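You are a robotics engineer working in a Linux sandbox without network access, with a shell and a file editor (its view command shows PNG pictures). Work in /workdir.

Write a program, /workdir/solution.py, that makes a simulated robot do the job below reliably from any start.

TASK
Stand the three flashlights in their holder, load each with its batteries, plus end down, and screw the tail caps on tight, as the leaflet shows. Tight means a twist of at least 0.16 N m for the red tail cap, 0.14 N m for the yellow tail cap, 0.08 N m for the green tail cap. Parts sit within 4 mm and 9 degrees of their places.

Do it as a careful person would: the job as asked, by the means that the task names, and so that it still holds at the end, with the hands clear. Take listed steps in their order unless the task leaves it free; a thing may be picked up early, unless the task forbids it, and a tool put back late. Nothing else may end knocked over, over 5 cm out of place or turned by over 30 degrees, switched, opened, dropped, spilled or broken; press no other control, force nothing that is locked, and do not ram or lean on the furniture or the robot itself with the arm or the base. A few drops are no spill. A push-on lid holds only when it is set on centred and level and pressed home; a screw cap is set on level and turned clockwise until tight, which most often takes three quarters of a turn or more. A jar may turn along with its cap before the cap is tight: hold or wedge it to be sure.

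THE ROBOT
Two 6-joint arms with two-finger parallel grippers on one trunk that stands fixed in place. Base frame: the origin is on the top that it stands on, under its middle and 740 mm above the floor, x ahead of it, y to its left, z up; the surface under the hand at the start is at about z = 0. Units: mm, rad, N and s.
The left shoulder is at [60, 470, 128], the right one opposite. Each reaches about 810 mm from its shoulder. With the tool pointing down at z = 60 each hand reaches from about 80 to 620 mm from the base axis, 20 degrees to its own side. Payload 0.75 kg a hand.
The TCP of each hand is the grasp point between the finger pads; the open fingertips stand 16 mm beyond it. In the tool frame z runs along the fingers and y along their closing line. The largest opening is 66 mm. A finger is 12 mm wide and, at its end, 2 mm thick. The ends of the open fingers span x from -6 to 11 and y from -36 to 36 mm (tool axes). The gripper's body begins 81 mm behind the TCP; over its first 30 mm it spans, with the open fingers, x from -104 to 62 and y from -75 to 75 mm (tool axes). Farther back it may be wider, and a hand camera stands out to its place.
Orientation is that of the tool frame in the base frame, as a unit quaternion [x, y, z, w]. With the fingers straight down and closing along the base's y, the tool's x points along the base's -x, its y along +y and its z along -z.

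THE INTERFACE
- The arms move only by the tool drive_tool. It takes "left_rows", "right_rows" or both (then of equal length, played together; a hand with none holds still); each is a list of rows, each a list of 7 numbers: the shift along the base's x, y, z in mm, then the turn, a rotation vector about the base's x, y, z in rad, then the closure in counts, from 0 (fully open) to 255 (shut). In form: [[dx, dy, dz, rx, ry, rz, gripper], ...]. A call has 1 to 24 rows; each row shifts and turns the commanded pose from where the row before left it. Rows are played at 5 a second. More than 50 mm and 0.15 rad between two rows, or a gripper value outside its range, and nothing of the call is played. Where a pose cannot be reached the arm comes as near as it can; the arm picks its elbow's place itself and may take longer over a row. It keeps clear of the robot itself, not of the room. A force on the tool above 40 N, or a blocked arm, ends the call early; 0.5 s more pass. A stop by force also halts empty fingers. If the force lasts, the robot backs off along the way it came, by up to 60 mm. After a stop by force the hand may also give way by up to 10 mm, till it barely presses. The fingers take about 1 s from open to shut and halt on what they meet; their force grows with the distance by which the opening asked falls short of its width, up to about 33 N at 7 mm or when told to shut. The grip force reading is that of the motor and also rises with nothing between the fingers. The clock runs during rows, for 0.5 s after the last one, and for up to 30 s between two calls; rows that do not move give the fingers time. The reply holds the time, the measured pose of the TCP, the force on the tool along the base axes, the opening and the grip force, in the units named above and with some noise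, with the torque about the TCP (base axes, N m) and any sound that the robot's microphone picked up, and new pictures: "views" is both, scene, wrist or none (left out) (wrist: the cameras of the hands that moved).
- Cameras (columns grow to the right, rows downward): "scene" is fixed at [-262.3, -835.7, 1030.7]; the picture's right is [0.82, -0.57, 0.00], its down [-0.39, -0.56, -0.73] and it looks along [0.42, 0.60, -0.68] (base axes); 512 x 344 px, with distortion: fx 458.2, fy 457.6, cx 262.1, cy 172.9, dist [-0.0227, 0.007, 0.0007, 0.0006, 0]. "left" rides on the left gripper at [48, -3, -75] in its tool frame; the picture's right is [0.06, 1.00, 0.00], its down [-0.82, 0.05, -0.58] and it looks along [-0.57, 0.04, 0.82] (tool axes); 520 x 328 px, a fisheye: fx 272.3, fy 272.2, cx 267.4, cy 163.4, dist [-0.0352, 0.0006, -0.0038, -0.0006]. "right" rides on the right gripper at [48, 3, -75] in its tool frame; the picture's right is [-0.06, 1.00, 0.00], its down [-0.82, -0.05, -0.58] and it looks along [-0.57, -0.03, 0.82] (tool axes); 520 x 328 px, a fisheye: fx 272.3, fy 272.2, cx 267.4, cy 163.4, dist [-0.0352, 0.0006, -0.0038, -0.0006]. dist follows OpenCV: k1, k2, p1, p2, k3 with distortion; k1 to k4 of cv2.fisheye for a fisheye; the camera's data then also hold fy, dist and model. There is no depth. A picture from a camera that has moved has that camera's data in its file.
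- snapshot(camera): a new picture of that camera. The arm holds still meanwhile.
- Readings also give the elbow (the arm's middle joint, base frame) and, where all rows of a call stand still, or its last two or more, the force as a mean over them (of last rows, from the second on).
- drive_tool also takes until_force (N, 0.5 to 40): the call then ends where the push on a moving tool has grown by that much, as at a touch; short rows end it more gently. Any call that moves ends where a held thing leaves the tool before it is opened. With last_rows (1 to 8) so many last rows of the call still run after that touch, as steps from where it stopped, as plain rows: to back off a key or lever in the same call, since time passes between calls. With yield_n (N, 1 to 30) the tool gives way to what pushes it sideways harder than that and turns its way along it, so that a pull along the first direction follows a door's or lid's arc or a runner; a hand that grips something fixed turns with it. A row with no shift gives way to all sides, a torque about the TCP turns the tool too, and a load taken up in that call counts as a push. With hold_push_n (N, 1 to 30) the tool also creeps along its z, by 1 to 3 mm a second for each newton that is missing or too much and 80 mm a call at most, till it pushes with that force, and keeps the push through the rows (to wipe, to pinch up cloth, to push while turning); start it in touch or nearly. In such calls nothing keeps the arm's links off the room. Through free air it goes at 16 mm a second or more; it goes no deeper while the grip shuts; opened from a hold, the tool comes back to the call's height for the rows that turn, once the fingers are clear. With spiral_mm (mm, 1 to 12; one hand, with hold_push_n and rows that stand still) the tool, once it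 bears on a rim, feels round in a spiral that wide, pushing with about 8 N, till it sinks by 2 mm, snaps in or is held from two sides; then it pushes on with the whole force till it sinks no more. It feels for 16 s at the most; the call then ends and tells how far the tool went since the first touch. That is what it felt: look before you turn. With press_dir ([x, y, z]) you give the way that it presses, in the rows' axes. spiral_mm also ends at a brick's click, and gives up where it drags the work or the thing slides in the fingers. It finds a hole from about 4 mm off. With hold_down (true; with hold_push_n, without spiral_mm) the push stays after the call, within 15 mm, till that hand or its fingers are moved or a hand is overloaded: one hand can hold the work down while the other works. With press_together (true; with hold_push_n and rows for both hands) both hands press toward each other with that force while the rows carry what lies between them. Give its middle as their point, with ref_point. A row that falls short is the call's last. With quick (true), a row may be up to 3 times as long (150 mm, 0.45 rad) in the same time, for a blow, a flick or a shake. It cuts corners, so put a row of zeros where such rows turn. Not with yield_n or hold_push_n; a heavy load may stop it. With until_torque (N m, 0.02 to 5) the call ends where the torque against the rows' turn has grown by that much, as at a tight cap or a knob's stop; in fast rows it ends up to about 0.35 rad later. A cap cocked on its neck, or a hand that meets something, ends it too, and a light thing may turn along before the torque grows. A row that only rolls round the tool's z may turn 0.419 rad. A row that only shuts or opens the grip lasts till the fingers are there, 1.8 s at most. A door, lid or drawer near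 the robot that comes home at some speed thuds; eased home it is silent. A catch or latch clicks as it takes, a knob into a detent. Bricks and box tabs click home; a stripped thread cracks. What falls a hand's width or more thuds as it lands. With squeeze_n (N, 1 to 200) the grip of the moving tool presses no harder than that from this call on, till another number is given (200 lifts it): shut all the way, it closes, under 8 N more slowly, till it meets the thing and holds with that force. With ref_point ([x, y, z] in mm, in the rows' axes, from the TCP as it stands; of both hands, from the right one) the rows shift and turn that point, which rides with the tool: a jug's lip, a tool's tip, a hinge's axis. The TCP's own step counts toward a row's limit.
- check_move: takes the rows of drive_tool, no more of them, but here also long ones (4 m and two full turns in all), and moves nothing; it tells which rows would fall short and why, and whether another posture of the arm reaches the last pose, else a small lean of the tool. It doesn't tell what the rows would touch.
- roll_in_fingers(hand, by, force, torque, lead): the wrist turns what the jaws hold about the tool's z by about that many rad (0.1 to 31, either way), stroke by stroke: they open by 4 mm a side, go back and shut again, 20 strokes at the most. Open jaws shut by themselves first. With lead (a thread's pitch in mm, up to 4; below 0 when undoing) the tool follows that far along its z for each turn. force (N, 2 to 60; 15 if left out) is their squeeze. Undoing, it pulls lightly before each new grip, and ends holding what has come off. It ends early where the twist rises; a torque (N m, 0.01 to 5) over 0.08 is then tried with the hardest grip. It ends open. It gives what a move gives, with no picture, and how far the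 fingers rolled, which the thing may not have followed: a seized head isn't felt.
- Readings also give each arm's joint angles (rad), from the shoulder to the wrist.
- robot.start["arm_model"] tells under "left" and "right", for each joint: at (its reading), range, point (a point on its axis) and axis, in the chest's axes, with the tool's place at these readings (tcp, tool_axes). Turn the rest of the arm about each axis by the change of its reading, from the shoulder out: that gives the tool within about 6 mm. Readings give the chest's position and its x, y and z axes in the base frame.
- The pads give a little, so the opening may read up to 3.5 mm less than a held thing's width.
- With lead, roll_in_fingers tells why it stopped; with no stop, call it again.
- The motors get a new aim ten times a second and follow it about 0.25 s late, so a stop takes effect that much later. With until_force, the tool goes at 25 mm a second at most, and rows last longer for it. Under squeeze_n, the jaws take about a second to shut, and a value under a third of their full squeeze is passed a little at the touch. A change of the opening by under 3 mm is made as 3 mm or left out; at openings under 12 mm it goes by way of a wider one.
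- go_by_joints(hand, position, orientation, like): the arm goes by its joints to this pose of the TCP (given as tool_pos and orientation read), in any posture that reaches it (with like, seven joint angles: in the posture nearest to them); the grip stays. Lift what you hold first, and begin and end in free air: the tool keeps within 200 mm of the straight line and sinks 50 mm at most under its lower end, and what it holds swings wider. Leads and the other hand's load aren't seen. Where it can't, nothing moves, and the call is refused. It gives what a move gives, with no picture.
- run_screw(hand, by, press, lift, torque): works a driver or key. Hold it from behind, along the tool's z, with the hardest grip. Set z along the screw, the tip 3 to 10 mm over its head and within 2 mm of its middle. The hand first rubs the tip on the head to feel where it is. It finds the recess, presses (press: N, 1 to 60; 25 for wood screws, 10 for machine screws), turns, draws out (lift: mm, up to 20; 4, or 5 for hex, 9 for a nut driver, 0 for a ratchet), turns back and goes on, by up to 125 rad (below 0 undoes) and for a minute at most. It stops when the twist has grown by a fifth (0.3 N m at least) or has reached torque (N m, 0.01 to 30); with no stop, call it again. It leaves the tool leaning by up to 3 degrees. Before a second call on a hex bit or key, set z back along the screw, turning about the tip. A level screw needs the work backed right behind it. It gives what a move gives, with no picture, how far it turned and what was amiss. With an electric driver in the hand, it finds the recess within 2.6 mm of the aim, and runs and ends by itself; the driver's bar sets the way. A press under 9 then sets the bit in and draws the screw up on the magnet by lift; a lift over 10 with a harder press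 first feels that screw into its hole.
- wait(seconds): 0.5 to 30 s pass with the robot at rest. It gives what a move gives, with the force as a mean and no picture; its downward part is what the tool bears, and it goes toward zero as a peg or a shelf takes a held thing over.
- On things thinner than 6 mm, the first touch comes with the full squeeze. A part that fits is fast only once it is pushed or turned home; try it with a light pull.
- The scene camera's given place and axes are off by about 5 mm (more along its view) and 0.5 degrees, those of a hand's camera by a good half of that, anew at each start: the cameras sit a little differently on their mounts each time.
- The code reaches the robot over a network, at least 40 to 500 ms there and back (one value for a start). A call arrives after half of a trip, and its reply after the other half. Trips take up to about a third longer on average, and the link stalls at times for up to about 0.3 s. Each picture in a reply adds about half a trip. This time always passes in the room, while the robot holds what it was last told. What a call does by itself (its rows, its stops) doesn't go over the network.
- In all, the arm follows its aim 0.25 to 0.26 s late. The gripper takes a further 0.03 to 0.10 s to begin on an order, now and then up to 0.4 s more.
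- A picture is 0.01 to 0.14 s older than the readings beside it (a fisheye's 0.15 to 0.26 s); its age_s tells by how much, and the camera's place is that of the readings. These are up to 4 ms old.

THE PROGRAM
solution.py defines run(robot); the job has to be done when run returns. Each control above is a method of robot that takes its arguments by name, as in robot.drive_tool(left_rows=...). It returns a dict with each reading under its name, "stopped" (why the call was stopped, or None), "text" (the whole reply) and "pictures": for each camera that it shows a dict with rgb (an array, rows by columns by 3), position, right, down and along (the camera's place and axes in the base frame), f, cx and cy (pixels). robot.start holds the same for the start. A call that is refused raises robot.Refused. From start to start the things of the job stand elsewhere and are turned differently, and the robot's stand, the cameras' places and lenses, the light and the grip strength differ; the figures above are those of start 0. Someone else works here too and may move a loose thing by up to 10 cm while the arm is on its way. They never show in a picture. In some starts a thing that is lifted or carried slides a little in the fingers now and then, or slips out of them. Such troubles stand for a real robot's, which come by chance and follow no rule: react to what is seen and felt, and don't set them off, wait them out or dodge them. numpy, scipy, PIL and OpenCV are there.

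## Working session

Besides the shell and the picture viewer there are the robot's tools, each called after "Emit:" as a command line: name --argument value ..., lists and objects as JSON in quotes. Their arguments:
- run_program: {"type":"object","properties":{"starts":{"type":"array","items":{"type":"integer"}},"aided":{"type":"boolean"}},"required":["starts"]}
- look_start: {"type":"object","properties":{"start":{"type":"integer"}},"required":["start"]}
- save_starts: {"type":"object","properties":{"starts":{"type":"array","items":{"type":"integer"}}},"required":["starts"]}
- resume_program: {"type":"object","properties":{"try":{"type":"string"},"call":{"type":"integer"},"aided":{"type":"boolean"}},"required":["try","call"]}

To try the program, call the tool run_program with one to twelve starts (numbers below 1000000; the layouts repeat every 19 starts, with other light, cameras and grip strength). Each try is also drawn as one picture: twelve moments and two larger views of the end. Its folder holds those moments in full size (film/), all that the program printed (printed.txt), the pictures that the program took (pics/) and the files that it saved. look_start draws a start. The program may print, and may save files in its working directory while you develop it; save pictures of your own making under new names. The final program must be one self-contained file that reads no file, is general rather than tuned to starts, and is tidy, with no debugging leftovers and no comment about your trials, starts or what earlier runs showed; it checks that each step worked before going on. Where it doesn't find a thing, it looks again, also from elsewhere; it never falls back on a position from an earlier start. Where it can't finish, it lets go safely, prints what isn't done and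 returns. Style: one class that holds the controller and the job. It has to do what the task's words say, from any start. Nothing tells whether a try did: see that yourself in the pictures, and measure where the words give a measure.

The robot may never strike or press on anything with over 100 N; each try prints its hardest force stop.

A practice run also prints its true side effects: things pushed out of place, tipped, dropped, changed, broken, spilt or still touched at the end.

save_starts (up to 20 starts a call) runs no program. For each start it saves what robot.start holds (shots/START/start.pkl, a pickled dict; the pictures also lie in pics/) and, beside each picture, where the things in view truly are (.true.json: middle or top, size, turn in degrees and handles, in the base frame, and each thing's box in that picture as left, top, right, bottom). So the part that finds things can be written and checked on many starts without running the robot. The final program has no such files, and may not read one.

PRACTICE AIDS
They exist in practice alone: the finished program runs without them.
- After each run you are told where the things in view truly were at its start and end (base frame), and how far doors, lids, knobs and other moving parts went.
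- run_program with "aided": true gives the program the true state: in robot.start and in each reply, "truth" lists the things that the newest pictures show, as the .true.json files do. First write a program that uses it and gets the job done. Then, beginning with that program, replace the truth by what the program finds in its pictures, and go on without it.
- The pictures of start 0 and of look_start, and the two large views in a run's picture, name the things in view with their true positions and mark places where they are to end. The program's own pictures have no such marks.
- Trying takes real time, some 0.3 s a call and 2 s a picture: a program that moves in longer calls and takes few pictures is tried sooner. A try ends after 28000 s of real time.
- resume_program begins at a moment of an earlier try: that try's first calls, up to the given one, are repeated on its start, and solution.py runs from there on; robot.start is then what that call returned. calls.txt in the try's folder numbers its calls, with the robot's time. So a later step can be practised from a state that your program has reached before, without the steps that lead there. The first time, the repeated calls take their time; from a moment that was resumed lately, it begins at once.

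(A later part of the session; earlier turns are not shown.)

```bash
cd /workdir && wc -l src/*.py && cat src/a_head.py src/b_geom.py src/c_arm.py
```

```text
   66 src/a_head.py
   62 src/b_geom.py
  231 src/c_arm.py
  419 src/d_vis.py
  546 src/e_job.py
   81 src/f_plan.py
  182 src/g_steps.py
  109 src/h_caps.py
  156 src/i_job.py
    4 src/j_run.py
 1856 total
"""Stands three flashlights in their holder, loads their cells and screws their tail caps on.

The hand cameras do the sensing. Outline models of the parts are fitted to the pictures, and one
Kalman filter keeps the poses of all parts together with the errors of the arms and camera mounts.
Lengths are in mm, angles in rad; a pose is a 4 x 4 matrix. Each loose part has its origin at the
end that goes in first, and its z axis points up once it is in place.
"""
from contextlib import suppress
from itertools import product

import cv2
import numpy as np
from scipy import ndimage
from scipy.sparse.csgraph import dijkstra
from scipy.spatial.transform import Rotation


class Bag:
    """A record of named values."""

    def __init__(self, **values):
        self.__dict__.update(values)


HANDS = ("left", "right")
UP = np.array([0.0, 0, 1])

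RED, YELLOW, GREEN, BLUE, BLACK, SLATE, PALE, OTHER = range(8)
KITS = [
    Bag(name="red", colour=RED, socket=-85.5, flat=26, height=168, tube=22.2, thread=20.45, bore=17.7,
        cap=24.5, twist=0.16, cell="D", cells=2, cell_radius=16.4, cell_length=61, band=15.3),
    Bag(name="yellow", colour=YELLOW, socket=5.0, flat=22, height=196, tube=18.5, thread=16.6, bore=13.75,
        cap=20.5, twist=0.14, cell="C", cells=3, cell_radius=12.8, cell_length=50, band=12.7),
    Bag(name="green", colour=GREEN, socket=88.5, flat=15, height=147, tube=12.6, thread=10.5, bore=7.95,
        cap=15.0, twist=0.08, cell="AA", cells=2, cell_radius=7.0, cell_length=50, band=12.3)]
PLATE_TOP, SOCKET_TOP, SOCKET_Y = 9.7, 28.0, 4.0
CAP_HEIGHT, CAP_ENTRY, THREAD_LENGTH, PITCH, CAP_TURNS = 24.0, 4.0, 10.0, 1.5, 3.0
REST_LIFT, RAIL_TOP = 5.2, 8.0

SHOULDER = {"left": np.array([60.0, 470, 128]), "right": np.array([60.0, -470, 128])}
UPPER_ARM, FOREARM, HAND, REACH = np.array([59.55, 0, 300]), 300.0, 199.7, 595.0
ARM_BASE, BASE_OVERHANG = np.array([95.0, 95, 84]), 145.0
TOOL_AXES = np.array([[0, 0, 1.0], [0, 1, 0], [-1, 0, 0]])
Q_LOW = np.array([-2.9, -1.72, 0.46, -2.93, 0.16, -2.95])
Q_HIGH = np.array([2.9, 1.16, 2.98, 2.93, 2.08, 2.95])
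Q_SLACK, SAG = 0.09, np.array([0, -0.014, -0.008, 0, 0, 0])
Q_WEIGHT = np.array([450, 400, 300, 170, 200, 90.0])
DEAD_BAND = np.array([[1.2, 16, 4.5, 1.5, 2.5, 0.5], [1.2, 9, 2.5, 1.5, 2.5, 0.5], [1.2, 26, 7, 1.5, 2.5, 0.5]]) / 1000
OFFSET_DOUBT = np.array([20, 8, 10, 25, 35, 25]) / 1000
DRIFT_DOUBT, DRIFT_WAY = np.array([1, 2.5, 3, 4, 5, 2]) / 1000, 200.0
MOUNT_DOUBT = np.array([3, 3, 3, 0.005, 0.005, 0.005])
MIRROR = {"left": np.ones(6), "right": np.array([-1, 1, 1, -1, 1, -1])}
PARKED = np.array([0.1, -0.45, 1.6, 0, 1.9, 0])
SURVEY = np.array([[-0.99, -0.07, 1.32, 0, 1.39, -2.4], [-0.27, -0.07, 1.32, 0, 2.0, -2.4],
                   [-0.23, -0.31, 1.51, 0, 1.83, -1.0], [-0.64, -0.07, 1.27, 0, 2.04, 0.6],
                   [-0.53, -0.19, 1.55, 0, 1.58, 1.8], [-0.24, 0.06, 1.19, 0, 1.79, 2.4],
                   [0.79, -0.66, 1.71, 0, 1.79, 2.4]])
SIGHT, PADS = np.array([-0.29, 0, 0.957]), np.array([4, 0, 11.0])
FULL_OPENING = 66.0
FINGER = np.array([[-28.8, 7.7, -60], [-1.0, 0, 15.8], [9.1, 0.26, 16.5], [19.7, 27.0, -40]])
POLE = np.array([[*p, 26] for p in np.linspace([20, 0, 50], [-160, 0, 600], 20)] + [[10, 0, 45, 62]])
MAP_LOW, MAP_STEP, MAP_SHAPE = np.array([-200.0, -800, 0]), 10.0, (100, 160, 40)


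class Mishap(Exception):
    """A step did not work out; the text tells what was found."""


# ---------------------------------------------------------------- rigid motions

def frame(R=np.eye(3), p=(0, 0, 0)):
    T = np.eye(4)
    T[:3, :3], T[:3, 3] = R, p
    return T


def shift(x, y, z):
    return frame(p=(x, y, z))


def inverse(T):
    return frame(T[:3, :3].T, -T[:3, :3].T @ T[:3, 3])


def apply(T, points):
    return points @ T[:3, :3].T + T[:3, 3]


def nudge(d):
    """The rigid motion of a shift d[:3] and a rotation vector d[3:]."""
    return frame(cv2.Rodrigues(np.array(d[3:], float))[0], d[:3])


def rotation_vector(R):
    return Rotation.from_matrix(R).as_rotvec()


def adjoint(T):
    """Carries a small motion (shift, turn) from the frame T into its parent frame."""
    R = T[:3, :3]
    return np.block([[R, np.cross(T[:3, 3], R.T).T], [np.zeros((3, 3)), R]])


def turn(axis, angle):
    """Rotation matrices about x (0), y (1) or z (2), for one angle or many."""
    angle = np.asarray(angle, float)
    R = np.zeros(angle.shape + (3, 3))
    i, j = (axis + 1) % 3, (axis + 2) % 3
    R[..., axis, axis] = 1
    R[..., i, i] = R[..., j, j] = np.cos(angle)
    R[..., j, i], R[..., i, j] = np.sin(angle), -np.sin(angle)
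    return R


def spin(angle):
    return frame(turn(2, angle))


def circle(count):
    return np.arange(count) * 2 * np.pi / count


def unit(v):
    return v / (np.linalg.norm(v, axis=-1, keepdims=True) + 1e-12)


def ramp(x, low, high):
    return np.clip((x - low) / (high - low), 0, 1)


# ---------------------------------------------------------------- arms and free space

def chain(hand, q):
    """Elbow, wrist, tool point, and the axes of base, forearm and tool, for one or many postures."""
    q = np.asarray(q, float)
    base = turn(2, q[..., 0])
    elbow = SHOULDER[hand] + base @ turn(1, q[..., 1]) @ UPPER_ARM
    forearm = base @ turn(1, q[..., 1] + q[..., 2] - np.pi / 2) @ turn(0, q[..., 3])
    wrist = elbow + FOREARM * forearm[..., 0]
    tool = forearm @ turn(1, q[..., 4]) @ turn(0, q[..., 5]) @ TOOL_AXES
    return Bag(elbow=elbow, wrist=wrist, tcp=wrist + HAND * tool[..., 2], base=base, forearm=forearm, tool=tool)


def forward(hand, q):
    links = chain(hand, q)
    return frame(links.tool, links.tcp)


def backward(hand, T, slack=0.0):
    """The elbow-up posture that puts the tool at T, or None."""
    w = T[:3, 3] - HAND * T[:3, 2] - SHOULDER[hand]
    out, far, upper = np.hypot(w[0], w[1]), np.linalg.norm(w), np.linalg.norm(UPPER_ARM)
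    if not 60 < far < upper + FOREARM:
        return None
    lean = np.arctan2(out, w[2]) - np.arccos((upper**2 + far**2 - FOREARM**2) / (2 * upper * far))
    pitch = np.arctan2(upper * np.cos(lean) - w[2], out - upper * np.sin(lean))
    swing, lift = np.arctan2(w[1], w[0]), lean - np.arctan2(UPPER_ARM[0], UPPER_ARM[2])
    M = (turn(2, swing) @ turn(1, pitch)).T @ T[:3, :3] @ TOOL_AXES.T
    q = np.array([swing, lift, pitch - lift + np.pi / 2, np.arctan2(M[1, 0], -M[2, 0]),
                  np.arccos(np.clip(M[0, 0], -1, 1)), np.arctan2(M[0, 1], M[0, 2])])
    return q if np.all(q > Q_LOW - slack) and np.all(q < Q_HIGH + slack) else None


def joint_motions(hand, q):
    """The small motion (shift, turn) in the base frame that each joint gives the tool, as columns."""
    links = chain(hand, q)
    axes = np.array([UP, links.base[:, 1], links.base[:, 1], links.forearm[:, 0], links.forearm[:, 1], links.tool[:, 2]])
    points = np.array([SHOULDER[hand], SHOULDER[hand], links.elbow, links.wrist, links.wrist, links.wrist])
    return np.vstack([np.cross(points, axes).T, axes.T])


def aim(heading, tilt=0.0, roll=0.0):
    """Tool axes with the fingers leaning by tilt toward heading; at roll 0 the camera is behind them."""
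    return turn(2, heading) @ turn(1, np.pi / 2 - tilt) @ turn(0, roll) @ TOOL_AXES


def viewpoint(point, distance, heading, tilt, roll=0.0):
    """The tool pose whose camera sees a point at this distance, just beyond the fingertips."""
    R = aim(heading, tilt, roll)
    return frame(R, point - R @ (np.array([48, 0, -75]) + distance * SIGHT))


def hand_balls(opening):
    """Balls (x, y, z, radius) in the tool frame that cover the gripper."""
    finger = [(0, 14, 2), (8, 14, 2), (-2, 4, 4.5), (8, 4, 4.5), (-5, -12, 8), (10, -12, 8), (-11, -30, 11),
              (2, -30, 11), (16, -30, 11), (-19, -52, 14), (2, -52, 14), (24, -52, 14), (-14, -72, 13), (19, -72, 13)]
    balls = [(x, side * (opening / 2 + 0.85 * r), z, r) for x, z, r in finger for side in (-1, 1)]
    balls += [(x, y, -95, 17) for x in (-14, 14) for y in (-60, -30, 0, 30, 60)]
    return np.array(balls + [(45, -14, -96, 19), (45, 14, -96, 19), (46, 0, -77, 12), (-80, 0, -104, 31),
                             (-45, 0, -120, 24), (0, 0, -130, 38), (0, 0, -165, 35), (0, 0, -200, 37)], float)


def load_balls(thing, pose):
    """Balls that cover a part which has this pose in the tool frame."""
    r, length = thing.radius, thing.length
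    balls = [(0, 0, z, min(r, length / 2)) for z in np.linspace(min(r, length / 2), max(length - r, length / 2), 6)]
    balls += [((r - 5) * np.cos(a), (r - 5) * np.sin(a), z, 5) for a in circle(6) for z in (5, length - 5)]
    balls = np.array(balls)
    return np.column_stack([apply(pose, balls[:, :3]), balls[:, 3]])


def arm_balls(hand, q, on_tool):
    """Middles (postures, balls, 3) and radii of the balls of a hand and its arm."""
    links = chain(hand, np.atleast_2d(q))
    t = np.linspace(0, 1, 8, endpoint=False)[:, None]
    fore = links.elbow[:, None] + t * (links.wrist - links.elbow)[:, None]
    upper = links.elbow[:, None] + t[1:5] * (SHOULDER[hand] - links.elbow)[:, None]
    tool = links.tcp[:, None] + on_tool[:, :3] @ links.tool.transpose(0, 2, 1)
    return np.concatenate([tool, fore, upper], 1), np.concatenate([on_tool[:, 3], [36] * 8, [48] * 4])


def map_points():
    """The middles of the map's squares, on the table."""
    return MAP_LOW + MAP_STEP * np.moveaxis(np.indices((*MAP_SHAPE[:2], 1)), 0, -1)[:, :, 0]


def distance_field(heights):
    """The signed distance from whatever stands on the map's squares with these heights."""
    for shoulder in SHOULDER.values():
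        heights = heights * (np.linalg.norm((map_points() - shoulder)[..., :2], axis=-1) > 130)
    full = np.arange(MAP_SHAPE[2]) * MAP_STEP < heights[..., None]
    return MAP_STEP * (ndimage.distance_transform_edt(~full) - ndimage.distance_transform_edt(full) + full - 0.5)


def gaps(P, world):
    """The distance of points from the nearest thing of the world."""
    cell = np.moveaxis((P - MAP_LOW) / MAP_STEP, -1, 0)
    gap = ndimage.map_coordinates(world.field, cell, order=1, mode="nearest")
    gap = np.minimum(gap + np.maximum(cell[2] - MAP_SHAPE[2] + 1, 0) * MAP_STEP, P[..., 2] - world.floor)
    for T, half in world.blocks:
        local = np.abs(apply(inverse(T), P))
        d = (local if len(half) == 3 else np.stack([np.hypot(local[..., 0], local[..., 1]), local[..., 2]], -1)) - half
        gap = np.minimum(gap, np.linalg.norm(np.maximum(d, 0), axis=-1) + np.minimum(d.max(-1), 0))
    B = world.balls[:, :3]
    squares = (P**2).sum(-1)[..., None] - 2 * P @ B.T + (B**2).sum(1)
    return np.minimum(gap, (np.sqrt(np.maximum(squares, 0)) - world.balls[:, 3]).min(-1))


def clearance(hand, q, on_tool, world):
    """For each posture and each ball of the arm, its gap to the world and to the arm's own column."""
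    P, radius = arm_balls(hand, q, on_tool)
    gap, count = gaps(P, world), len(on_tool)
    column = np.clip(P[:, :count], SHOULDER[hand] * [1, 1, 0], SHOULDER[hand] + 60 * UP)
    gap[:, :count] = np.minimum(gap[:, :count], np.linalg.norm(P[:, :count] - column, axis=-1) - 68)
    return gap - radius


def find_path(hand, start, goal, on_tool, world, rng, upright=None):
    """Postures from start to goal that keep clear of the world, or None.

    Where upright is given, that direction of the tool frame keeps pointing about upward.
    """
    ends = np.array([start, goal])
    end_gap = clearance(hand, ends, on_tool, world)
    lifts = np.array([[0, -a, -b, 0, a + b, 0] for a in (0.1, 0.2, 0.35, 0.55, 0.8) for b in a * np.array([-0.6, 0, 0.6])])

    def fine(q, margin):
        away = np.linalg.norm((q[:, None] - ends) * Q_WEIGHT, axis=2)
        needed = np.minimum(margin, (end_gap - 1.5 + 0.15 * away[..., None]).min(1))
        good = (clearance(hand, q, on_tool, world) >= needed).all(1)
        return good if upright is None else good & (chain(hand, q).tool[:, 2] @ upright > 0.8)

    def free(a, b, margin):
        return fine(np.linspace(a, b, 2 + int(np.linalg.norm((b - a) * Q_WEIGHT) / 14)), margin).all()

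    for margin, count, spread in ((36, 160, 0.8), (26, 260, 1.0), (17, 400, 1.3), (10, 500, 1.3)):
        if free(start, goal, margin):
            return ends
        t = np.clip(rng.uniform(-0.25, 1.25, (3 * count, 1)), 0, 1)
        noise = rng.normal(size=(3 * count, 6)) * [0.25, 0.3, 0.3, 0.1, 0.15, 0.4] - [0, 0.2, 0, 0, 0, 0]
        noise *= spread * rng.uniform(0.1, 1.3, (3 * count, 1))
        noise[:, 4] -= (noise[:, 1] + noise[:, 2]) * rng.uniform(0.3 if upright is None else 0.8, 1, 3 * count)
        nodes = np.clip(np.vstack([*(ends[:, None] + lifts), start + t * (goal - start) + noise]), Q_LOW, Q_HIGH)
        nodes = np.vstack([ends, nodes[fine(nodes, margin)][:count]])
        cost = np.linalg.norm((nodes[:, None] - nodes) * Q_WEIGHT, axis=2)
        cost, checked = cost + cost**2 / 1500 + 30, set()
        for _ in range(250):
            before = dijkstra(cost, indices=0, return_predecessors=True)[1]
            route = [1]
            while route[-1] > 0:
                route.append(before[route[-1]])
            if route[-1] < 0:
                break
            for a, b in zip(route, route[1:]):
                if (a, b) not in checked and not free(nodes[a], nodes[b], margin):
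                    cost[a, b] = cost[b, a] = 0
                    cost[[a, b]] *= 1.15
                    cost[:, [a, b]] *= 1.15
                    break
                checked.add((a, b))
            else:
                path, rest = [start], list(nodes[route[-2::-1]])
                while rest:
                    k = next(k for k in range(len(rest) - 1, -1, -1) if k == 0 or free(path[-1], rest[k], margin))
                    path, rest = path + [rest[k]], rest[k + 1:]
    return None


def easing(steps):
    """Shares of a way, one for each row, that cover it in rows of 1 / steps at most and end gently."""
    n = np.arange(int(np.ceil(steps)) + 3)
    speed = np.minimum(np.minimum((n + 1) / 2, 1), 0.12 * 2.2**np.minimum(n[::-1], 4))
    return np.cumsum(speed) / speed.sum()


def pace(hand, corners, step):
    """Postures along a path, one for each row, at most step mm apart and slower at its corners."""
    rows = []
    for a, b in zip(corners, corners[1:]):
        fine = np.linspace(a, b, 60)
        links = chain(hand, fine)
        turned = np.linalg.norm(np.diff(links.tool, axis=0), axis=(1, 2)) / np.sqrt(2)
        moved = np.maximum(np.linalg.norm(np.diff(links.tcp, axis=0), axis=1), np.abs(b - a).max() / 59 * 200)
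        way = np.concatenate([[0], np.cumsum(np.maximum(moved / step, turned / (step * 0.003)) + 1e-9)])
        t = np.interp(easing(way[-1]) * way[-1], way, np.linspace(0, 1, 60))
        rows += list(a + t[:, None] * (b - a))
    return rows


def grasp_pose(thing, tilt, roll=0.0):
    """The tool's pose in a thing's frame, the fingers leaning by tilt from the way that it goes in."""
    if thing.kind == "light":
        height, pad = thing.length - 32 if tilt < 0.7 else max(thing.length / 2, 78), 6.0 if tilt > 0.7 else 10.0
    elif thing.kind == "cap":
        height, pad = 13.0, 10.0
    else:
        above_rails = REST_LIFT + thing.radius - RAIL_TOP - 1.4
        height, pad = 0.22 * thing.length + 17, max(9, 16 - (above_rails - 5 * abs(np.cos(tilt))) / max(np.sin(tilt), 0.8))
    R = aim(0, tilt, roll)
    return frame(R, UP * height - R @ [0 if thing.kind == "cap" and tilt == 0 else 4, 0, pad])


def grip_width(thing):
    return 2 * (thing.kit.tube if thing.kind == "light" else thing.radius)


def open_width(thing):
    return min(grip_width(thing) + (17 if thing.kind == "cell" else 24), FULL_OPENING)


def backed_off(thing, T, distance):
    """The tool's pose at a distance from its grasp T: back along the fingers from a flashlight, else straight above."""
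    return T @ shift(0, 0, -distance) if thing.kind == "light" else shift(0, 0, distance) @ T


def rate(hand, ways, on_tool, world):
    """For each way (a few tool poses), how awkward it is for the arm; infinite if impossible."""
    costs = np.full(len(ways), np.inf)
    postures = [[backward(hand, T) for T in way] for way in ways]
    reached = [n for n, some in enumerate(postures) if all(q is not None for q in some)]
    if reached:
        q = np.array([postures[n] for n in reached])
        gap = clearance(hand, q.reshape(-1, 6), on_tool, world).reshape(len(q), -1)
        crowded = np.sort(ramp(gap, 35, 0)**3, axis=1)[:, -6:].sum(1)
        limits = (ramp(np.minimum(q - Q_LOW, Q_HIGH - q) / [0.3, 0.2, 0.25, 0.5, 0.5, 0.5], 1, 0)**2).sum(2).max(1)
        twisted = np.ptp(q, axis=1).max(1)**2 + 0.05 * q[:, 0, 5]**2 + 0.1 * q[:, 0, 3]**2
        costs[reached] = np.where(gap.min(1) > 2.5, crowded + 2 * limits + twisted, np.inf)
    return costs
```

```bash
cd /workdir && cat src/d_vis.py
```

```text
# ---------------------------------------------------------------- pictures

def project(lens, P):
    """Pixels of points in the frame of a fisheye camera."""
    r, k = np.hypot(P[..., 0], P[..., 1]) + 1e-9, lens.dist
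    t = np.minimum(np.arctan2(r, P[..., 2]), 1.4)
    s = t * (1 + t**2 * (k[0] + t**2 * (k[1] + t**2 * (k[2] + t**2 * k[3])))) / r
    return P[..., :2] * s[..., None] * lens.f + lens.c


def unproject(lens, uv):
    """Unit rays of pixels."""
    xy, k = (uv - lens.c) / lens.f, lens.dist
    t = d = np.linalg.norm(xy, axis=-1) + 1e-9
    for _ in range(6):
        t = np.minimum(d / (1 + t**2 * (k[0] + t**2 * (k[1] + t**2 * (k[2] + t**2 * k[3])))), 1.5)
    return np.concatenate([xy * (np.sin(t) / d)[..., None], np.cos(t)[..., None]], -1)


def read_picture(picture):
    """A picture with its lens, its given pose and a likeness map for each material and for the table."""
    rgb = cv2.GaussianBlur(picture["rgb"].astype(np.float32), (0, 0), 0.6)
    r, g, b = np.moveaxis((rgb + 5) / (rgb + 5).sum(2, keepdims=True), 2, 0)
    value, tint = rgb.max(2), np.hypot(r - 0.34, b - 0.325)
    like = np.stack([
        ramp(g, 0.305, 0.265) * ramp(r, 0.39, 0.46),
        ramp(b, 0.185, 0.135) * ramp(g, 0.27, 0.31) * ramp(r - g, -0.03, 0.02),
        ramp(g - r, 0.0, 0.06) * ramp(g - b, 0.03, 0.08),
        ramp(b - r, 0.06, 0.15) * ramp(b - g, 0.03, 0.08),
        np.maximum(ramp(value, 85, 50) * ramp(tint, 0.16, 0.09), ramp(value, 50, 30)),
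        ramp(value, 170, 130) * ramp(tint, 0.085, 0.05),
        ramp(value, 60, 110) * ramp(tint, 0.10, 0.06)], 0).astype(np.float32)
    wood = ramp(r - b, 0.09, 0.13) * ramp(r - g, 0.03, 0.06) * ramp(g, 0.28, 0.30) * ramp(b, 0.13, 0.16)
    lens = Bag(f=np.array([picture["f"], picture["fy"]]), c=np.array([picture["cx"], picture["cy"]]),
               dist=np.array(picture["dist"], float))
    axes = np.column_stack([picture["right"], picture["down"], picture["along"]])
    pose = frame(Rotation.from_matrix(axes).as_matrix(), picture["position"])
    return Bag(picture=picture, rgb=rgb, like=like, wood=wood.astype(np.float32), lens=lens, pose=pose)


def clear_of_fingers(view, mount, opening):
    """The pixels that show the room: 1 there, 0 on the fingers and outside the lens's circle."""
    rows, columns = view.wood.shape
    hidden = np.ones((rows, columns), np.uint8)
    cv2.circle(hidden, tuple(int(c) for c in view.lens.c), int(0.96 * view.lens.f[0]), 0, -1)
    hidden[[0, -1]] = hidden[:, [0, -1]] = 1
    a, b, c, d = FINGER + [0, opening / 2, 0]
    corners = [a + [0, 90, -40], a + [0, 0, -40], a, b, c, c + 0.8 * (d - c), d + [4, 0, 0], d + [4, 90, 0]]
    line = np.vstack([np.linspace(p, q, 8) for p, q in zip(corners, corners[1:] + corners[:1])])
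    for side in (-1, 1):
        cv2.fillPoly(hidden, [project(view.lens, apply(inverse(mount), line * [1, side, 1])).astype(np.int32)], 1)
    return 1 - cv2.dilate(hidden, np.ones((5, 5), np.uint8)).astype(np.float32)


def bare_table(view):
    """The pixels well inside a stretch of smooth wood."""
    grey = np.log(cv2.GaussianBlur(view.rgb.sum(2), (0, 0), 0.8) + 30)
    smooth = np.hypot(*np.gradient(grey)) < 0.06
    return cv2.erode(((view.wood > 0.4) * smooth * view.clear).astype(np.float32), np.ones((9, 9)))


def sample(image, uv):
    flat = uv.reshape(-1, 2).astype(np.float32)
    pad = 256 - len(flat) % 256
    grid = np.concatenate([flat, np.zeros((pad, 2), np.float32)]).reshape(-1, 256, 2)
    out = cv2.remap(image, grid, None, cv2.INTER_LINEAR, borderMode=cv2.BORDER_CONSTANT)
    return out.reshape(-1, *image.shape[2:])[:len(flat)].reshape(uv.shape[:-1] + image.shape[2:])


# ---------------------------------------------------------------- models of the parts

def walls(low, high):
    """Outward planes (normal, offset) between two rings of corners."""
    n = unit(np.cross(np.roll(low, -1, 0) - low, high - low))
    return np.column_stack([n, (n * low).sum(1)])


def solid(material, sides, z0, z1, size0, size1=None, centre=(0, 0), bore=None, trust=1.0):
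    """An upright prism or cone (sides 0: round); a size is the distance from its middle to a side."""
    centre, size1 = np.array(centre, float), size0 if size1 is None else size1

    def ring(size, z):
        count = sides or 40
        a = circle(count) + np.pi / count
        xy = centre + np.array(size) / np.cos(np.pi / count) * np.column_stack([np.cos(a), np.sin(a)])
        return np.column_stack([xy, np.full(count, z)])

    def lines(a, b, count):
        t = (np.arange(count)[:, None, None] + 0.5) / count
        return (a + t * (b - a)).reshape(-1, 3), np.tile(b - a, (count, 1))

    rings = [ring(size0, z0), ring(size1, z1)] + ([ring(bore[0], z0), ring(bore[1], z1)] if bore else [])
    edges = [lines(r, np.roll(r, -1, 0), {0: 1, 4: 20, 6: 7}[sides]) for r in rings]
    if sides == 6:
        edges.append(lines(rings[0], rings[1], 4))
    return Bag(material=material, sides=sides, z=(z0, z1), size=(size0, size1), centre=centre, trust=trust,
               given=(material, sides, bore, trust),
               planes=np.vstack([walls(rings[0], rings[1]), [0, 0, -1, -z0], [0, 0, 1, z1]]),
               bore=walls(rings[2], rings[3]) if bore else None,
               points=np.vstack([e[0] for e in edges]), tangents=np.vstack([e[1] for e in edges]))


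def make_things():
    """The holder, and for each kit its flashlight, cells and cap."""
    def thing(name, kind, kit, colour, radius, length, anchor, parts):
        area = 900 if kind == "holder" else radius * length * (1.0 if kind == "light" else 1.5)
        return Bag(name=name, kind=kind, kit=kit, colour=colour, radius=radius, length=length, parts=parts, area=area,
                   anchor=np.array(anchor, float), parent=None, pose=None, last_pose=None, ghost=None, sought=0,
                   fallen=False, turned=0.0, done=False)

    parts = [solid(SLATE, 4, 2.3, PLATE_TOP, (130, 50))]
    for k in KITS:
        bore, at = k.flat + 0.85, (k.socket, SOCKET_Y)
        parts += [solid(k.colour, 6, PLATE_TOP, SOCKET_TOP - 1.7, bore + 4, centre=at, bore=(bore, bore)),
                  solid(k.colour, 6, SOCKET_TOP - 1.7, SOCKET_TOP, bore + 4, centre=at, bore=(bore, bore + 1.5))]
    things = [thing("holder", "holder", None, YELLOW, 140, SOCKET_TOP, (KITS[1].socket, SOCKET_Y, 22), parts)]
    for k in KITS:
        neck, lip = k.height - THREAD_LENGTH, k.height - 1.4
        things.append(thing(f"{k.name} flashlight", "light", k, k.colour, k.flat * 1.1, k.height, (0, 0, k.height * 0.55), [
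            solid(BLACK, 6, 0, 21.5, k.flat), solid(k.colour, 0, 21.5, 41, k.flat - 0.6, k.tube),
            solid(k.colour, 0, 41, neck, k.tube), solid(PALE, 0, neck, lip, k.thread),
            solid(PALE, 0, lip, k.height, k.thread, k.thread - 0.8, bore=(k.bore, k.bore + 1.3)),
            solid(BLACK, 0, lip - 1, lip + 0.02, k.bore)]))
        things.append(thing(f"{k.name} tail cap", "cap", k, k.colour, k.cap, CAP_HEIGHT, (0, 0, CAP_HEIGHT / 2), [
            solid(k.colour, 0, 0, CAP_HEIGHT - 2, k.cap), solid(k.colour, 0, CAP_HEIGHT - 2, CAP_HEIGHT, k.cap, k.cap - 1.4)]))
        r, end = k.cell_radius, k.cell_length
        for n in range(k.cells):
            things.append(thing(f"{k.cell} cell {n + 1}", "cell", k, BLUE, r, end, (0, 0, (k.band + end) / 2), [
                solid(PALE, 0, 2.3, k.band, r), solid(BLUE, 0, k.band, k.band + 4, r),
                solid(BLUE, 0, k.band + 4, end - 5, r, trust=0.2), solid(BLUE, 0, end - 5, end - 0.1, r),
                solid(PALE, 0, end - 0.1, end, r - 0.8)]))
    for index, one in enumerate(things):
        one.slot = slice(36 + 6 * index, 42 + 6 * index)
    return things


def assembly(holder, contents, kit):
    """The holder with these flashlights and caps in their places, as one body that is known by a kit's colour."""
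    whole = Bag(**{**vars(holder), "colour": kit.colour, "anchor": np.array([kit.socket, SOCKET_Y, 22]), "area": 41 * kit.flat})
    for thing in contents:
        at = np.array([thing.kit.socket, SOCKET_Y, thing.pose[2, 3]])
        whole.parts = whole.parts + [solid(*p.given[:2], p.z[0] + at[2], p.z[1] + at[2], *p.size, at[:2], *p.given[2:]) for p in thing.parts]
        whole.length = max(whole.length, at[2] + thing.length)
        if thing.kit is kit and thing.kind == "light":
            whole.anchor, whole.area = at + UP * thing.length / 2, thing.area
    return whole


def middle(thing, pose):
    return apply(pose, UP * thing.length / 2)


def stances(thing, fallen):
    """The poses in which a thing may rest on the table; after a fall there are more of them."""
    if thing.kind == "holder":
        return [spin(a) for a in circle(60)]
    standing = [spin(a) for a in circle(24)[:4 if thing.kind == "light" else 1]]
    height = thing.kit.flat if thing.kind == "light" else thing.radius
    slope = np.arctan((thing.kit.flat - thing.kit.tube) / thing.length) if thing.kind == "light" else 0
    lying = [spin(a) @ frame(turn(1, np.pi / 2 + slope), UP * (height + (0 if fallen else REST_LIFT))) for a in circle(48 if thing.kind == "light" else 24)]
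    if not fallen:
        return lying if thing.kind == "cell" else standing
    return standing + lying + [frame(turn(0, np.pi), UP * thing.length)]


# ---------------------------------------------------------------- fitting models to pictures

def span(planes, eye, rays):
    """Where rays from eye enter and leave a convex body."""
    slope = rays @ planes[:, :3].T
    t = (planes[:, 3] - planes[:, :3] @ eye) / np.where(np.abs(slope) < 1e-9, 1e-9, slope)
    return np.where(slope < 0, t, -1e9).max(1), np.where(slope >= 0, t, 1e9).min(1)


def cast(bodies, rays):
    """Depth, material and body number along camera rays; a body is a thing and its pose in the camera."""
    depth, material, owner = np.full(len(rays), 1e9), np.full(len(rays), OTHER), np.full(len(rays), -1)
    for number, (thing, T) in enumerate(bodies):
        centre = middle(thing, T)
        near = np.flatnonzero(centre @ centre - (rays @ centre)**2 < thing.radius**2 + thing.length**2 / 4 + 60)
        eye, local = inverse(T)[:3, 3], rays[near] @ T[:3, :3]
        for part in thing.parts if len(near) else []:
            enter, leave = span(part.planes, eye, local)
            if part.bore is not None:
                a, b = span(part.bore, eye, local)
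                enter = np.where((a <= enter) & (enter < b), b, enter)
            hit = (enter < leave) & (enter > 0) & (enter < depth[near])
            depth[near[hit]], material[near[hit]], owner[near[hit]] = enter[hit], part.material, number
    return depth, material, owner


def edge_points(parts, eye):
    """Points, tangents and trust of all edges of a body, and of its round parts' outlines seen from eye."""
    edges = [(p.points, p.tangents, np.ones(len(p.points))) for p in parts]
    for p in parts:
        length = p.z[1] - p.z[0]
        if p.sides == 0 and length > 3:
            d, slope = eye[:2] - p.centre, (p.size[1] - p.size[0]) / length
            half = np.arccos(np.clip((p.size[0] + slope * (eye[2] - p.z[0])) / np.hypot(*d), -1, 1))
            count = 4 if length < 9 else 10 if length < 32 else 26
            t = (np.arange(count)[:, None] + 0.5) / count
            for a in np.arctan2(d[1], d[0]) + np.array([half, -half]):
                low, high = (np.array([*(p.centre + s * np.array([np.cos(a), np.sin(a)])), z]) for s, z in zip(p.size, p.z))
                edges.append((low + t * (high - low), np.tile(high - low, (count, 1)), np.full(count, p.trust)))
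    return [np.concatenate(column) for column in zip(*edges)]


def image_normals(lens, T, points, tangents):
    uv = project(lens, apply(T, points))
    return uv, unit(project(lens, apply(T, points + 0.01 * tangents)) - uv)[:, ::-1] * [1, -1]


def contour(view, thing, T, others=()):
    """The visible edges of a thing that part two materials, with normals from the inner to the outer."""
    points, tangents, trust = edge_points(thing.parts, inverse(T)[:3, 3])
    uv, normal = image_normals(view.lens, T, points, tangents)
    inside = sample(view.clear, uv) > 0.99
    points, trust, uv, normal = points[inside], trust[inside], uv[inside], normal[inside]
    far = np.linalg.norm(apply(T, points), axis=1)
    rays = unproject(view.lens, uv + np.array([-2.0, -0.5, 0.5, 2.0])[:, None, None] * normal).reshape(-1, 3)
    depth, material, owner = (a.reshape(4, -1) for a in cast([(thing, T), *others], rays))
    swap = np.where((owner[1] == 0) & (owner[2] == 0), material[1] > material[2], owner[2] == 0)
    inner, outer = np.where(swap, material[2], material[1]), np.where(swap, material[1], material[2])
    good = ((inner != outer) & (material[0] == material[1]) & (material[2] == material[3])
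            & (depth[1:3].min(0) > far - 4 - far / 25) & (owner[1:3] == 0).any(0)
            & ((owner[1:3] <= 0) | (depth[1:3] > far - 1)).all(0)
            & ~((np.minimum(inner, outer) == BLACK) & (np.maximum(inner, outer) == SLATE)))
    return Bag(points=points[good], uv=uv[good], normal=np.where(swap[:, None], -normal, normal)[good],
               inner=inner[good], outer=outer[good], trust=trust[good], near=ramp(far[good], 260, 150), share=inside.mean())


def likeness(view, materials, uv):
    """How well the picture at uv (first axis: one row for each material given) shows those materials."""
    out = np.zeros(uv.shape[:-1], np.float32)
    for m in np.unique(materials):
        if m != OTHER:
            out[materials == m] = sample(view.like[m], uv[materials == m])
    return out


def match(view, edge, shifts):
    """How well a contour lies on the picture at each of these shifts, from 0 to 1."""
    some = slice(None, None, max(1, len(edge.uv) // 90))
    uv, n, inner = edge.uv[some, None] + shifts, edge.normal[some, None], edge.inner[some]
    weight = np.where(inner <= BLUE, 1.0, 0.4)
    return weight @ (likeness(view, inner, uv - 2 * n) - likeness(view, inner, uv + 2 * n)) / weight.sum()


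def shift_grid(reach):
    axis = np.arange(-(reach // 2), reach // 2 + 1) * 2.0
    return np.stack(np.meshgrid(axis, axis), -1).reshape(-1, 2)


def find_edges(view, edge, reach):
    """For each contour point, the offset along its normal to the edge in the picture, and its quality.

    From near by, shiny outlines mirror the room, so there an edge counts even without the right colours.
    """
    s = np.arange(-reach - 3, reach + 3.1, 0.5)
    uv = edge.uv[:, None] + s[:, None] * edge.normal[:, None]
    along = edge.normal[:, None, ::-1] * [1, -1]
    rgb = (sample(view.rgb, uv) + sample(view.rgb, uv + along) + sample(view.rgb, uv - along)) / 3
    inner, outer = likeness(view, edge.inner, uv), likeness(view, edge.outer, uv)
    mid, clear = np.arange(5, len(s) - 5), sample(view.clear, uv) > 0.99
    near, pale = edge.near[:, None], edge.inner[:, None] == PALE
    deep = likeness(view, edge.inner, uv[:, mid] - 5 * edge.normal[:, None])
    fits = np.maximum(inner[:, mid - 4], near * deep) * (1 - 0.85 * inner[:, mid + 4])
    fits *= np.where(edge.outer[:, None] == OTHER, 1, 0.4 + 0.6 * outer[:, mid + 4])
    fits = np.maximum(fits, near * np.where(pale, 0.5, 0.4 * (1 - inner[:, mid + 4]))) * clear[:, mid - 4] * clear[:, mid + 4]
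    slope = np.zeros(uv.shape[:2])
    slope[:, 1:-1] = np.linalg.norm(rgb[:, 2:] - rgb[:, :-2], axis=2)
    peak = (slope[:, mid] >= slope[:, mid - 1]) & (slope[:, mid] > slope[:, mid + 1])
    quality = peak * fits * ramp(slope[:, mid], 2, 14)
    best = np.argmax(quality * (slope[:, mid] + 1e-6)**0.3 * (1 - 0.4 * (s[mid] / (reach + 0.5))**2), 1)
    rows, k = np.arange(len(best)), mid[best]
    a, b, c = slope[rows, k - 1], slope[rows, k], slope[rows, k + 1]
    return s[k] + np.clip(0.25 * (a - c) / np.minimum(a - 2 * b + c, -1e-6), -0.5, 0.5), quality[rows, best]


def pixel_motions(lens, T, points):
    """How the pixels of a body's points move with a small motion of the body: (points, 2, 6)."""
    P = apply(T, points)
    by_shift = np.stack([(project(lens, P + 0.01 * axis) - project(lens, P)) / 0.01 for axis in T[:3, :3].T], -1)
    return np.concatenate([by_shift, np.cross(points[:, None], by_shift)], -1)


def fit(view, outline, T, spread):
    """Fits a body to a picture, from its expected pose T in the camera and that pose's covariance.

    outline gives the body's contour at a pose. The result holds the small motion to the pose found,
    what the picture alone tells of it (info, pull) and the share of the contour that it bears out.
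    """
    edge, d = outline(T), np.zeros(6)
    if len(edge.uv) < 20:
        return None
    J = pixel_motions(view.lens, T, edge.points)
    whole = J.mean(0)
    doubt = whole @ spread @ whole.T + np.eye(2)
    if np.trace(doubt) > 6:
        shifts = shift_grid(min(3.2 * np.sqrt(np.linalg.eigvalsh(doubt)[1]), 50))
        score = match(view, edge, shifts) - 0.015 * ((shifts @ np.linalg.inv(doubt)) * shifts).sum(1)
        d = spread @ whole.T @ np.linalg.solve(doubt, shifts[np.argmax(score)])
    warp = np.sqrt(np.einsum("nij,jk,nik->n", J - whole, spread, J - whole).max())
    prior = np.linalg.inv(spread)
    warp += 0.7 * np.sqrt(np.trace(doubt)) * edge.near.mean()
    for reach in (12, 9, 6, 4, 3, 2)[0 if warp > 5 else 1 if warp > 3 else 2 if warp > 1.5 else 3:]:
        now = T @ nudge(d)
        edge = outline(now)
        if len(edge.uv) < 20:
            return None
        offset, quality = find_edges(view, edge, reach)
        J = np.einsum("ni,nij->nj", edge.normal, pixel_motions(view.lens, now, edge.points))
        target, left = J @ d + offset, offset
        for scale in reach / np.array([1.5, 2.5, 3, 3, 3]):
            weight = edge.trust * quality * (quality > 0.1) / (1 + (left / scale)**2)**2 * min(1, 50 / len(offset)) / 0.4**2
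            info, pull = J.T @ (weight[:, None] * J), J.T @ (weight * target)
            d = np.linalg.solve(info + prior, pull)
            left = target - J @ d
    counts = edge.trust * np.where(edge.inner == PALE, 0.3, 1)
    borne = (quality > 0.15) & (np.abs(left) < 1.0)
    return Bag(motion=d, pose=T @ nudge(d), info=info, pull=pull, edge=edge, borne=borne,
               support=counts @ borne / counts.sum(), count=(borne & (edge.inner != PALE)).sum(), surprise=d @ prior @ d)


def finger_contour(view, T):
    """The edges of the fully open fingers, for the tool's pose T in the camera."""
    a, b, c, d = FINGER + [0, FULL_OPENING / 2, 0]
    points, tangents = [], []
    for p, q, t in ((a, b, np.linspace(0.1, 0.97, 24)), (b, c, np.linspace(0.2, 0.8, 8)), (c, d, np.linspace(0.04, 0.7, 16))):
        for side in (-1, 1):
            points.append((p + t[:, None] * (q - p)) * [1, side, 1])
            tangents.append(np.tile((q - p) * [side, 1, side], (len(t), 1)))
    points = np.vstack(points)
    uv, normal = image_normals(view.lens, T, points, np.vstack(tangents))
    return Bag(points=points, uv=uv, normal=normal, inner=np.full(len(uv), BLACK),
               outer=np.full(len(uv), OTHER), trust=np.ones(len(uv)), near=np.zeros(len(uv)))


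def spread_on_table(thing, pose, place, heading, height=0.4, lean=0.004):
    """The covariance, in its own frame, of the pose of a thing that rests on something level."""
    to_body = adjoint(inverse(pose) @ shift(*middle(thing, pose)[:2], pose[2, 3]))
    return to_body @ np.diag(np.array([place, place, height, lean, lean, heading])**2) @ to_body.T


def picture_doubt(thing, T, point):
    """The covariance of the errors that stay in a fit around this point of a thing, however sharp the picture."""
    ray = point - inverse(T)[:3, 3]
    far, doubt = np.linalg.norm(ray), np.eye(6) * 0.005**2
    doubt[:3, :3] = np.eye(3) * (0.1 + far / 1200)**2 + np.outer(ray, ray) * ((0.15 + far / 1100) / thing.radius)**2
    doubt = adjoint(shift(*point)) @ doubt @ adjoint(shift(*point)).T
    doubt[5, 5] += (thing.kind == "light") * (far / 250 / thing.radius)**2
    return doubt


def colour_share(view, thing, T, others, least=0.0):
    """The mean likeness of the pixels that a thing's coloured faces should fill; None if too small a part shows."""
    uv = project(view.lens, apply(T, np.vstack([p.points for p in thing.parts])))
    uv = np.stack(np.meshgrid(*np.linspace(uv.min(0), uv.max(0), 26).T), -1).reshape(-1, 2)
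    rays = unproject(view.lens, uv)
    material = cast([(thing, T)], rays)[1]
    mine = (material <= BLUE) & (cast([(thing, T), *others], rays)[2] == 0) & (sample(view.clear, uv) > 0.99)
    return likeness(view, material[mine], uv[mine]).mean() if mine.sum() > max(25, least * (material <= BLUE).sum()) else None


def plus_sign(view, cell, T, up):
    """How much whiter a picture is on a cell's plus band than beyond its other end: a log of the ratio."""
    facing = unit((unit(inverse(T)[:3, 3]) + 0.6 * up) * [1, 1, 0]) * cell.radius
    z = np.linspace(2.5, 9, 6)
    uv = project(view.lens, apply(T, facing + UP * np.array([cell.kit.band - z, cell.length + z])[..., None]))
    if sample(view.clear, uv).min() < 0.99:
        return 0.0
    plus, minus = sample(view.rgb, uv).min(-1).mean(1) + 1
    return np.log(plus / minus)


def detect(view, camera, thing, others, fallen):
    """Poses (score, pose in the base frame) where a picture shows such a thing; others are known bodies."""
    mask = (view.like[thing.colour] > 0.5) & (view.clear > 0.99)
    pixels = np.argwhere(mask)[:, ::-1].astype(float)
    _, material, _ = cast(others, unproject(view.lens, pixels))
    mask[mask] = material != thing.colour
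    mask = cv2.morphologyEx(mask.astype(np.uint8), cv2.MORPH_CLOSE, np.ones((3, 3), np.uint8))
    count, labels, stats, centres = cv2.connectedComponentsWithStats(mask)
    found, poses, into = [], stances(thing, fallen), inverse(camera)

    def under(pixel, pose):
        """The pose moved over the table so that the thing's anchor is seen at that pixel."""
        ray, anchor = camera[:3, :3] @ unproject(view.lens, pixel), apply(pose, thing.anchor)
        return shift(*(camera[:3, 3] + ray * (anchor[2] - camera[2, 3]) / min(ray[2], -0.05) - anchor)) @ pose

    def polarity(stance, T):
        lying_cell = thing.kind == "cell" and abs(stance[2, 2]) < 0.5
        return ramp(plus_sign(view, thing, T, stance[2, :3]), -0.1, 0.2) if lying_cell else 1

    for blob in range(1, count):
        anchor = apply(under(centres[blob], poses[0]), thing.anchor)
        scale = view.lens.f[0] / np.linalg.norm(anchor - camera[:3, 3])
        if not 0.25 < stats[blob, 4] / (thing.area * scale**2) < 5 or stats[blob, 4] < 25 or scale < 0.38:
            continue
        shifts, tries = shift_grid(min(4 + 0.3 * stats[blob, 2:4].max(), 30)), []
        for pose in poses:
            edge = contour(view, thing, into @ under(centres[blob], pose))
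            if len(edge.uv) >= 20:
                score = match(view, edge, shifts)
                pose = under(centres[blob] + shifts[np.argmax(score)], pose)
                tries.append((score.max() * polarity(pose, into @ pose), pose))
        rays = unproject(view.lens, np.argwhere(labels == blob)[:, ::-1].astype(float))
        for score, pose in sorted(tries, key=lambda t: -t[0])[:3]:
            result = score > 0.2 and fit(view, lambda T: contour(view, thing, T, others), into @ pose,
                                         spread_on_table(thing, pose, 2 / scale, 0.15, 3, 0.02))
            if result and result.edge.share > 0.7:
                share = colour_share(view, thing, result.pose, others) or 0
                covered = (cast([(thing, result.pose)], rays)[1] == thing.colour).mean()
                score = result.support * ramp(share, 0.2, 0.7) * ramp(covered, 0.75, 0.96) * polarity(pose, result.pose)
                if score > 0.35:
                    found.append((score + 0.05 * min(scale, 1), camera @ result.pose))
    return found
```

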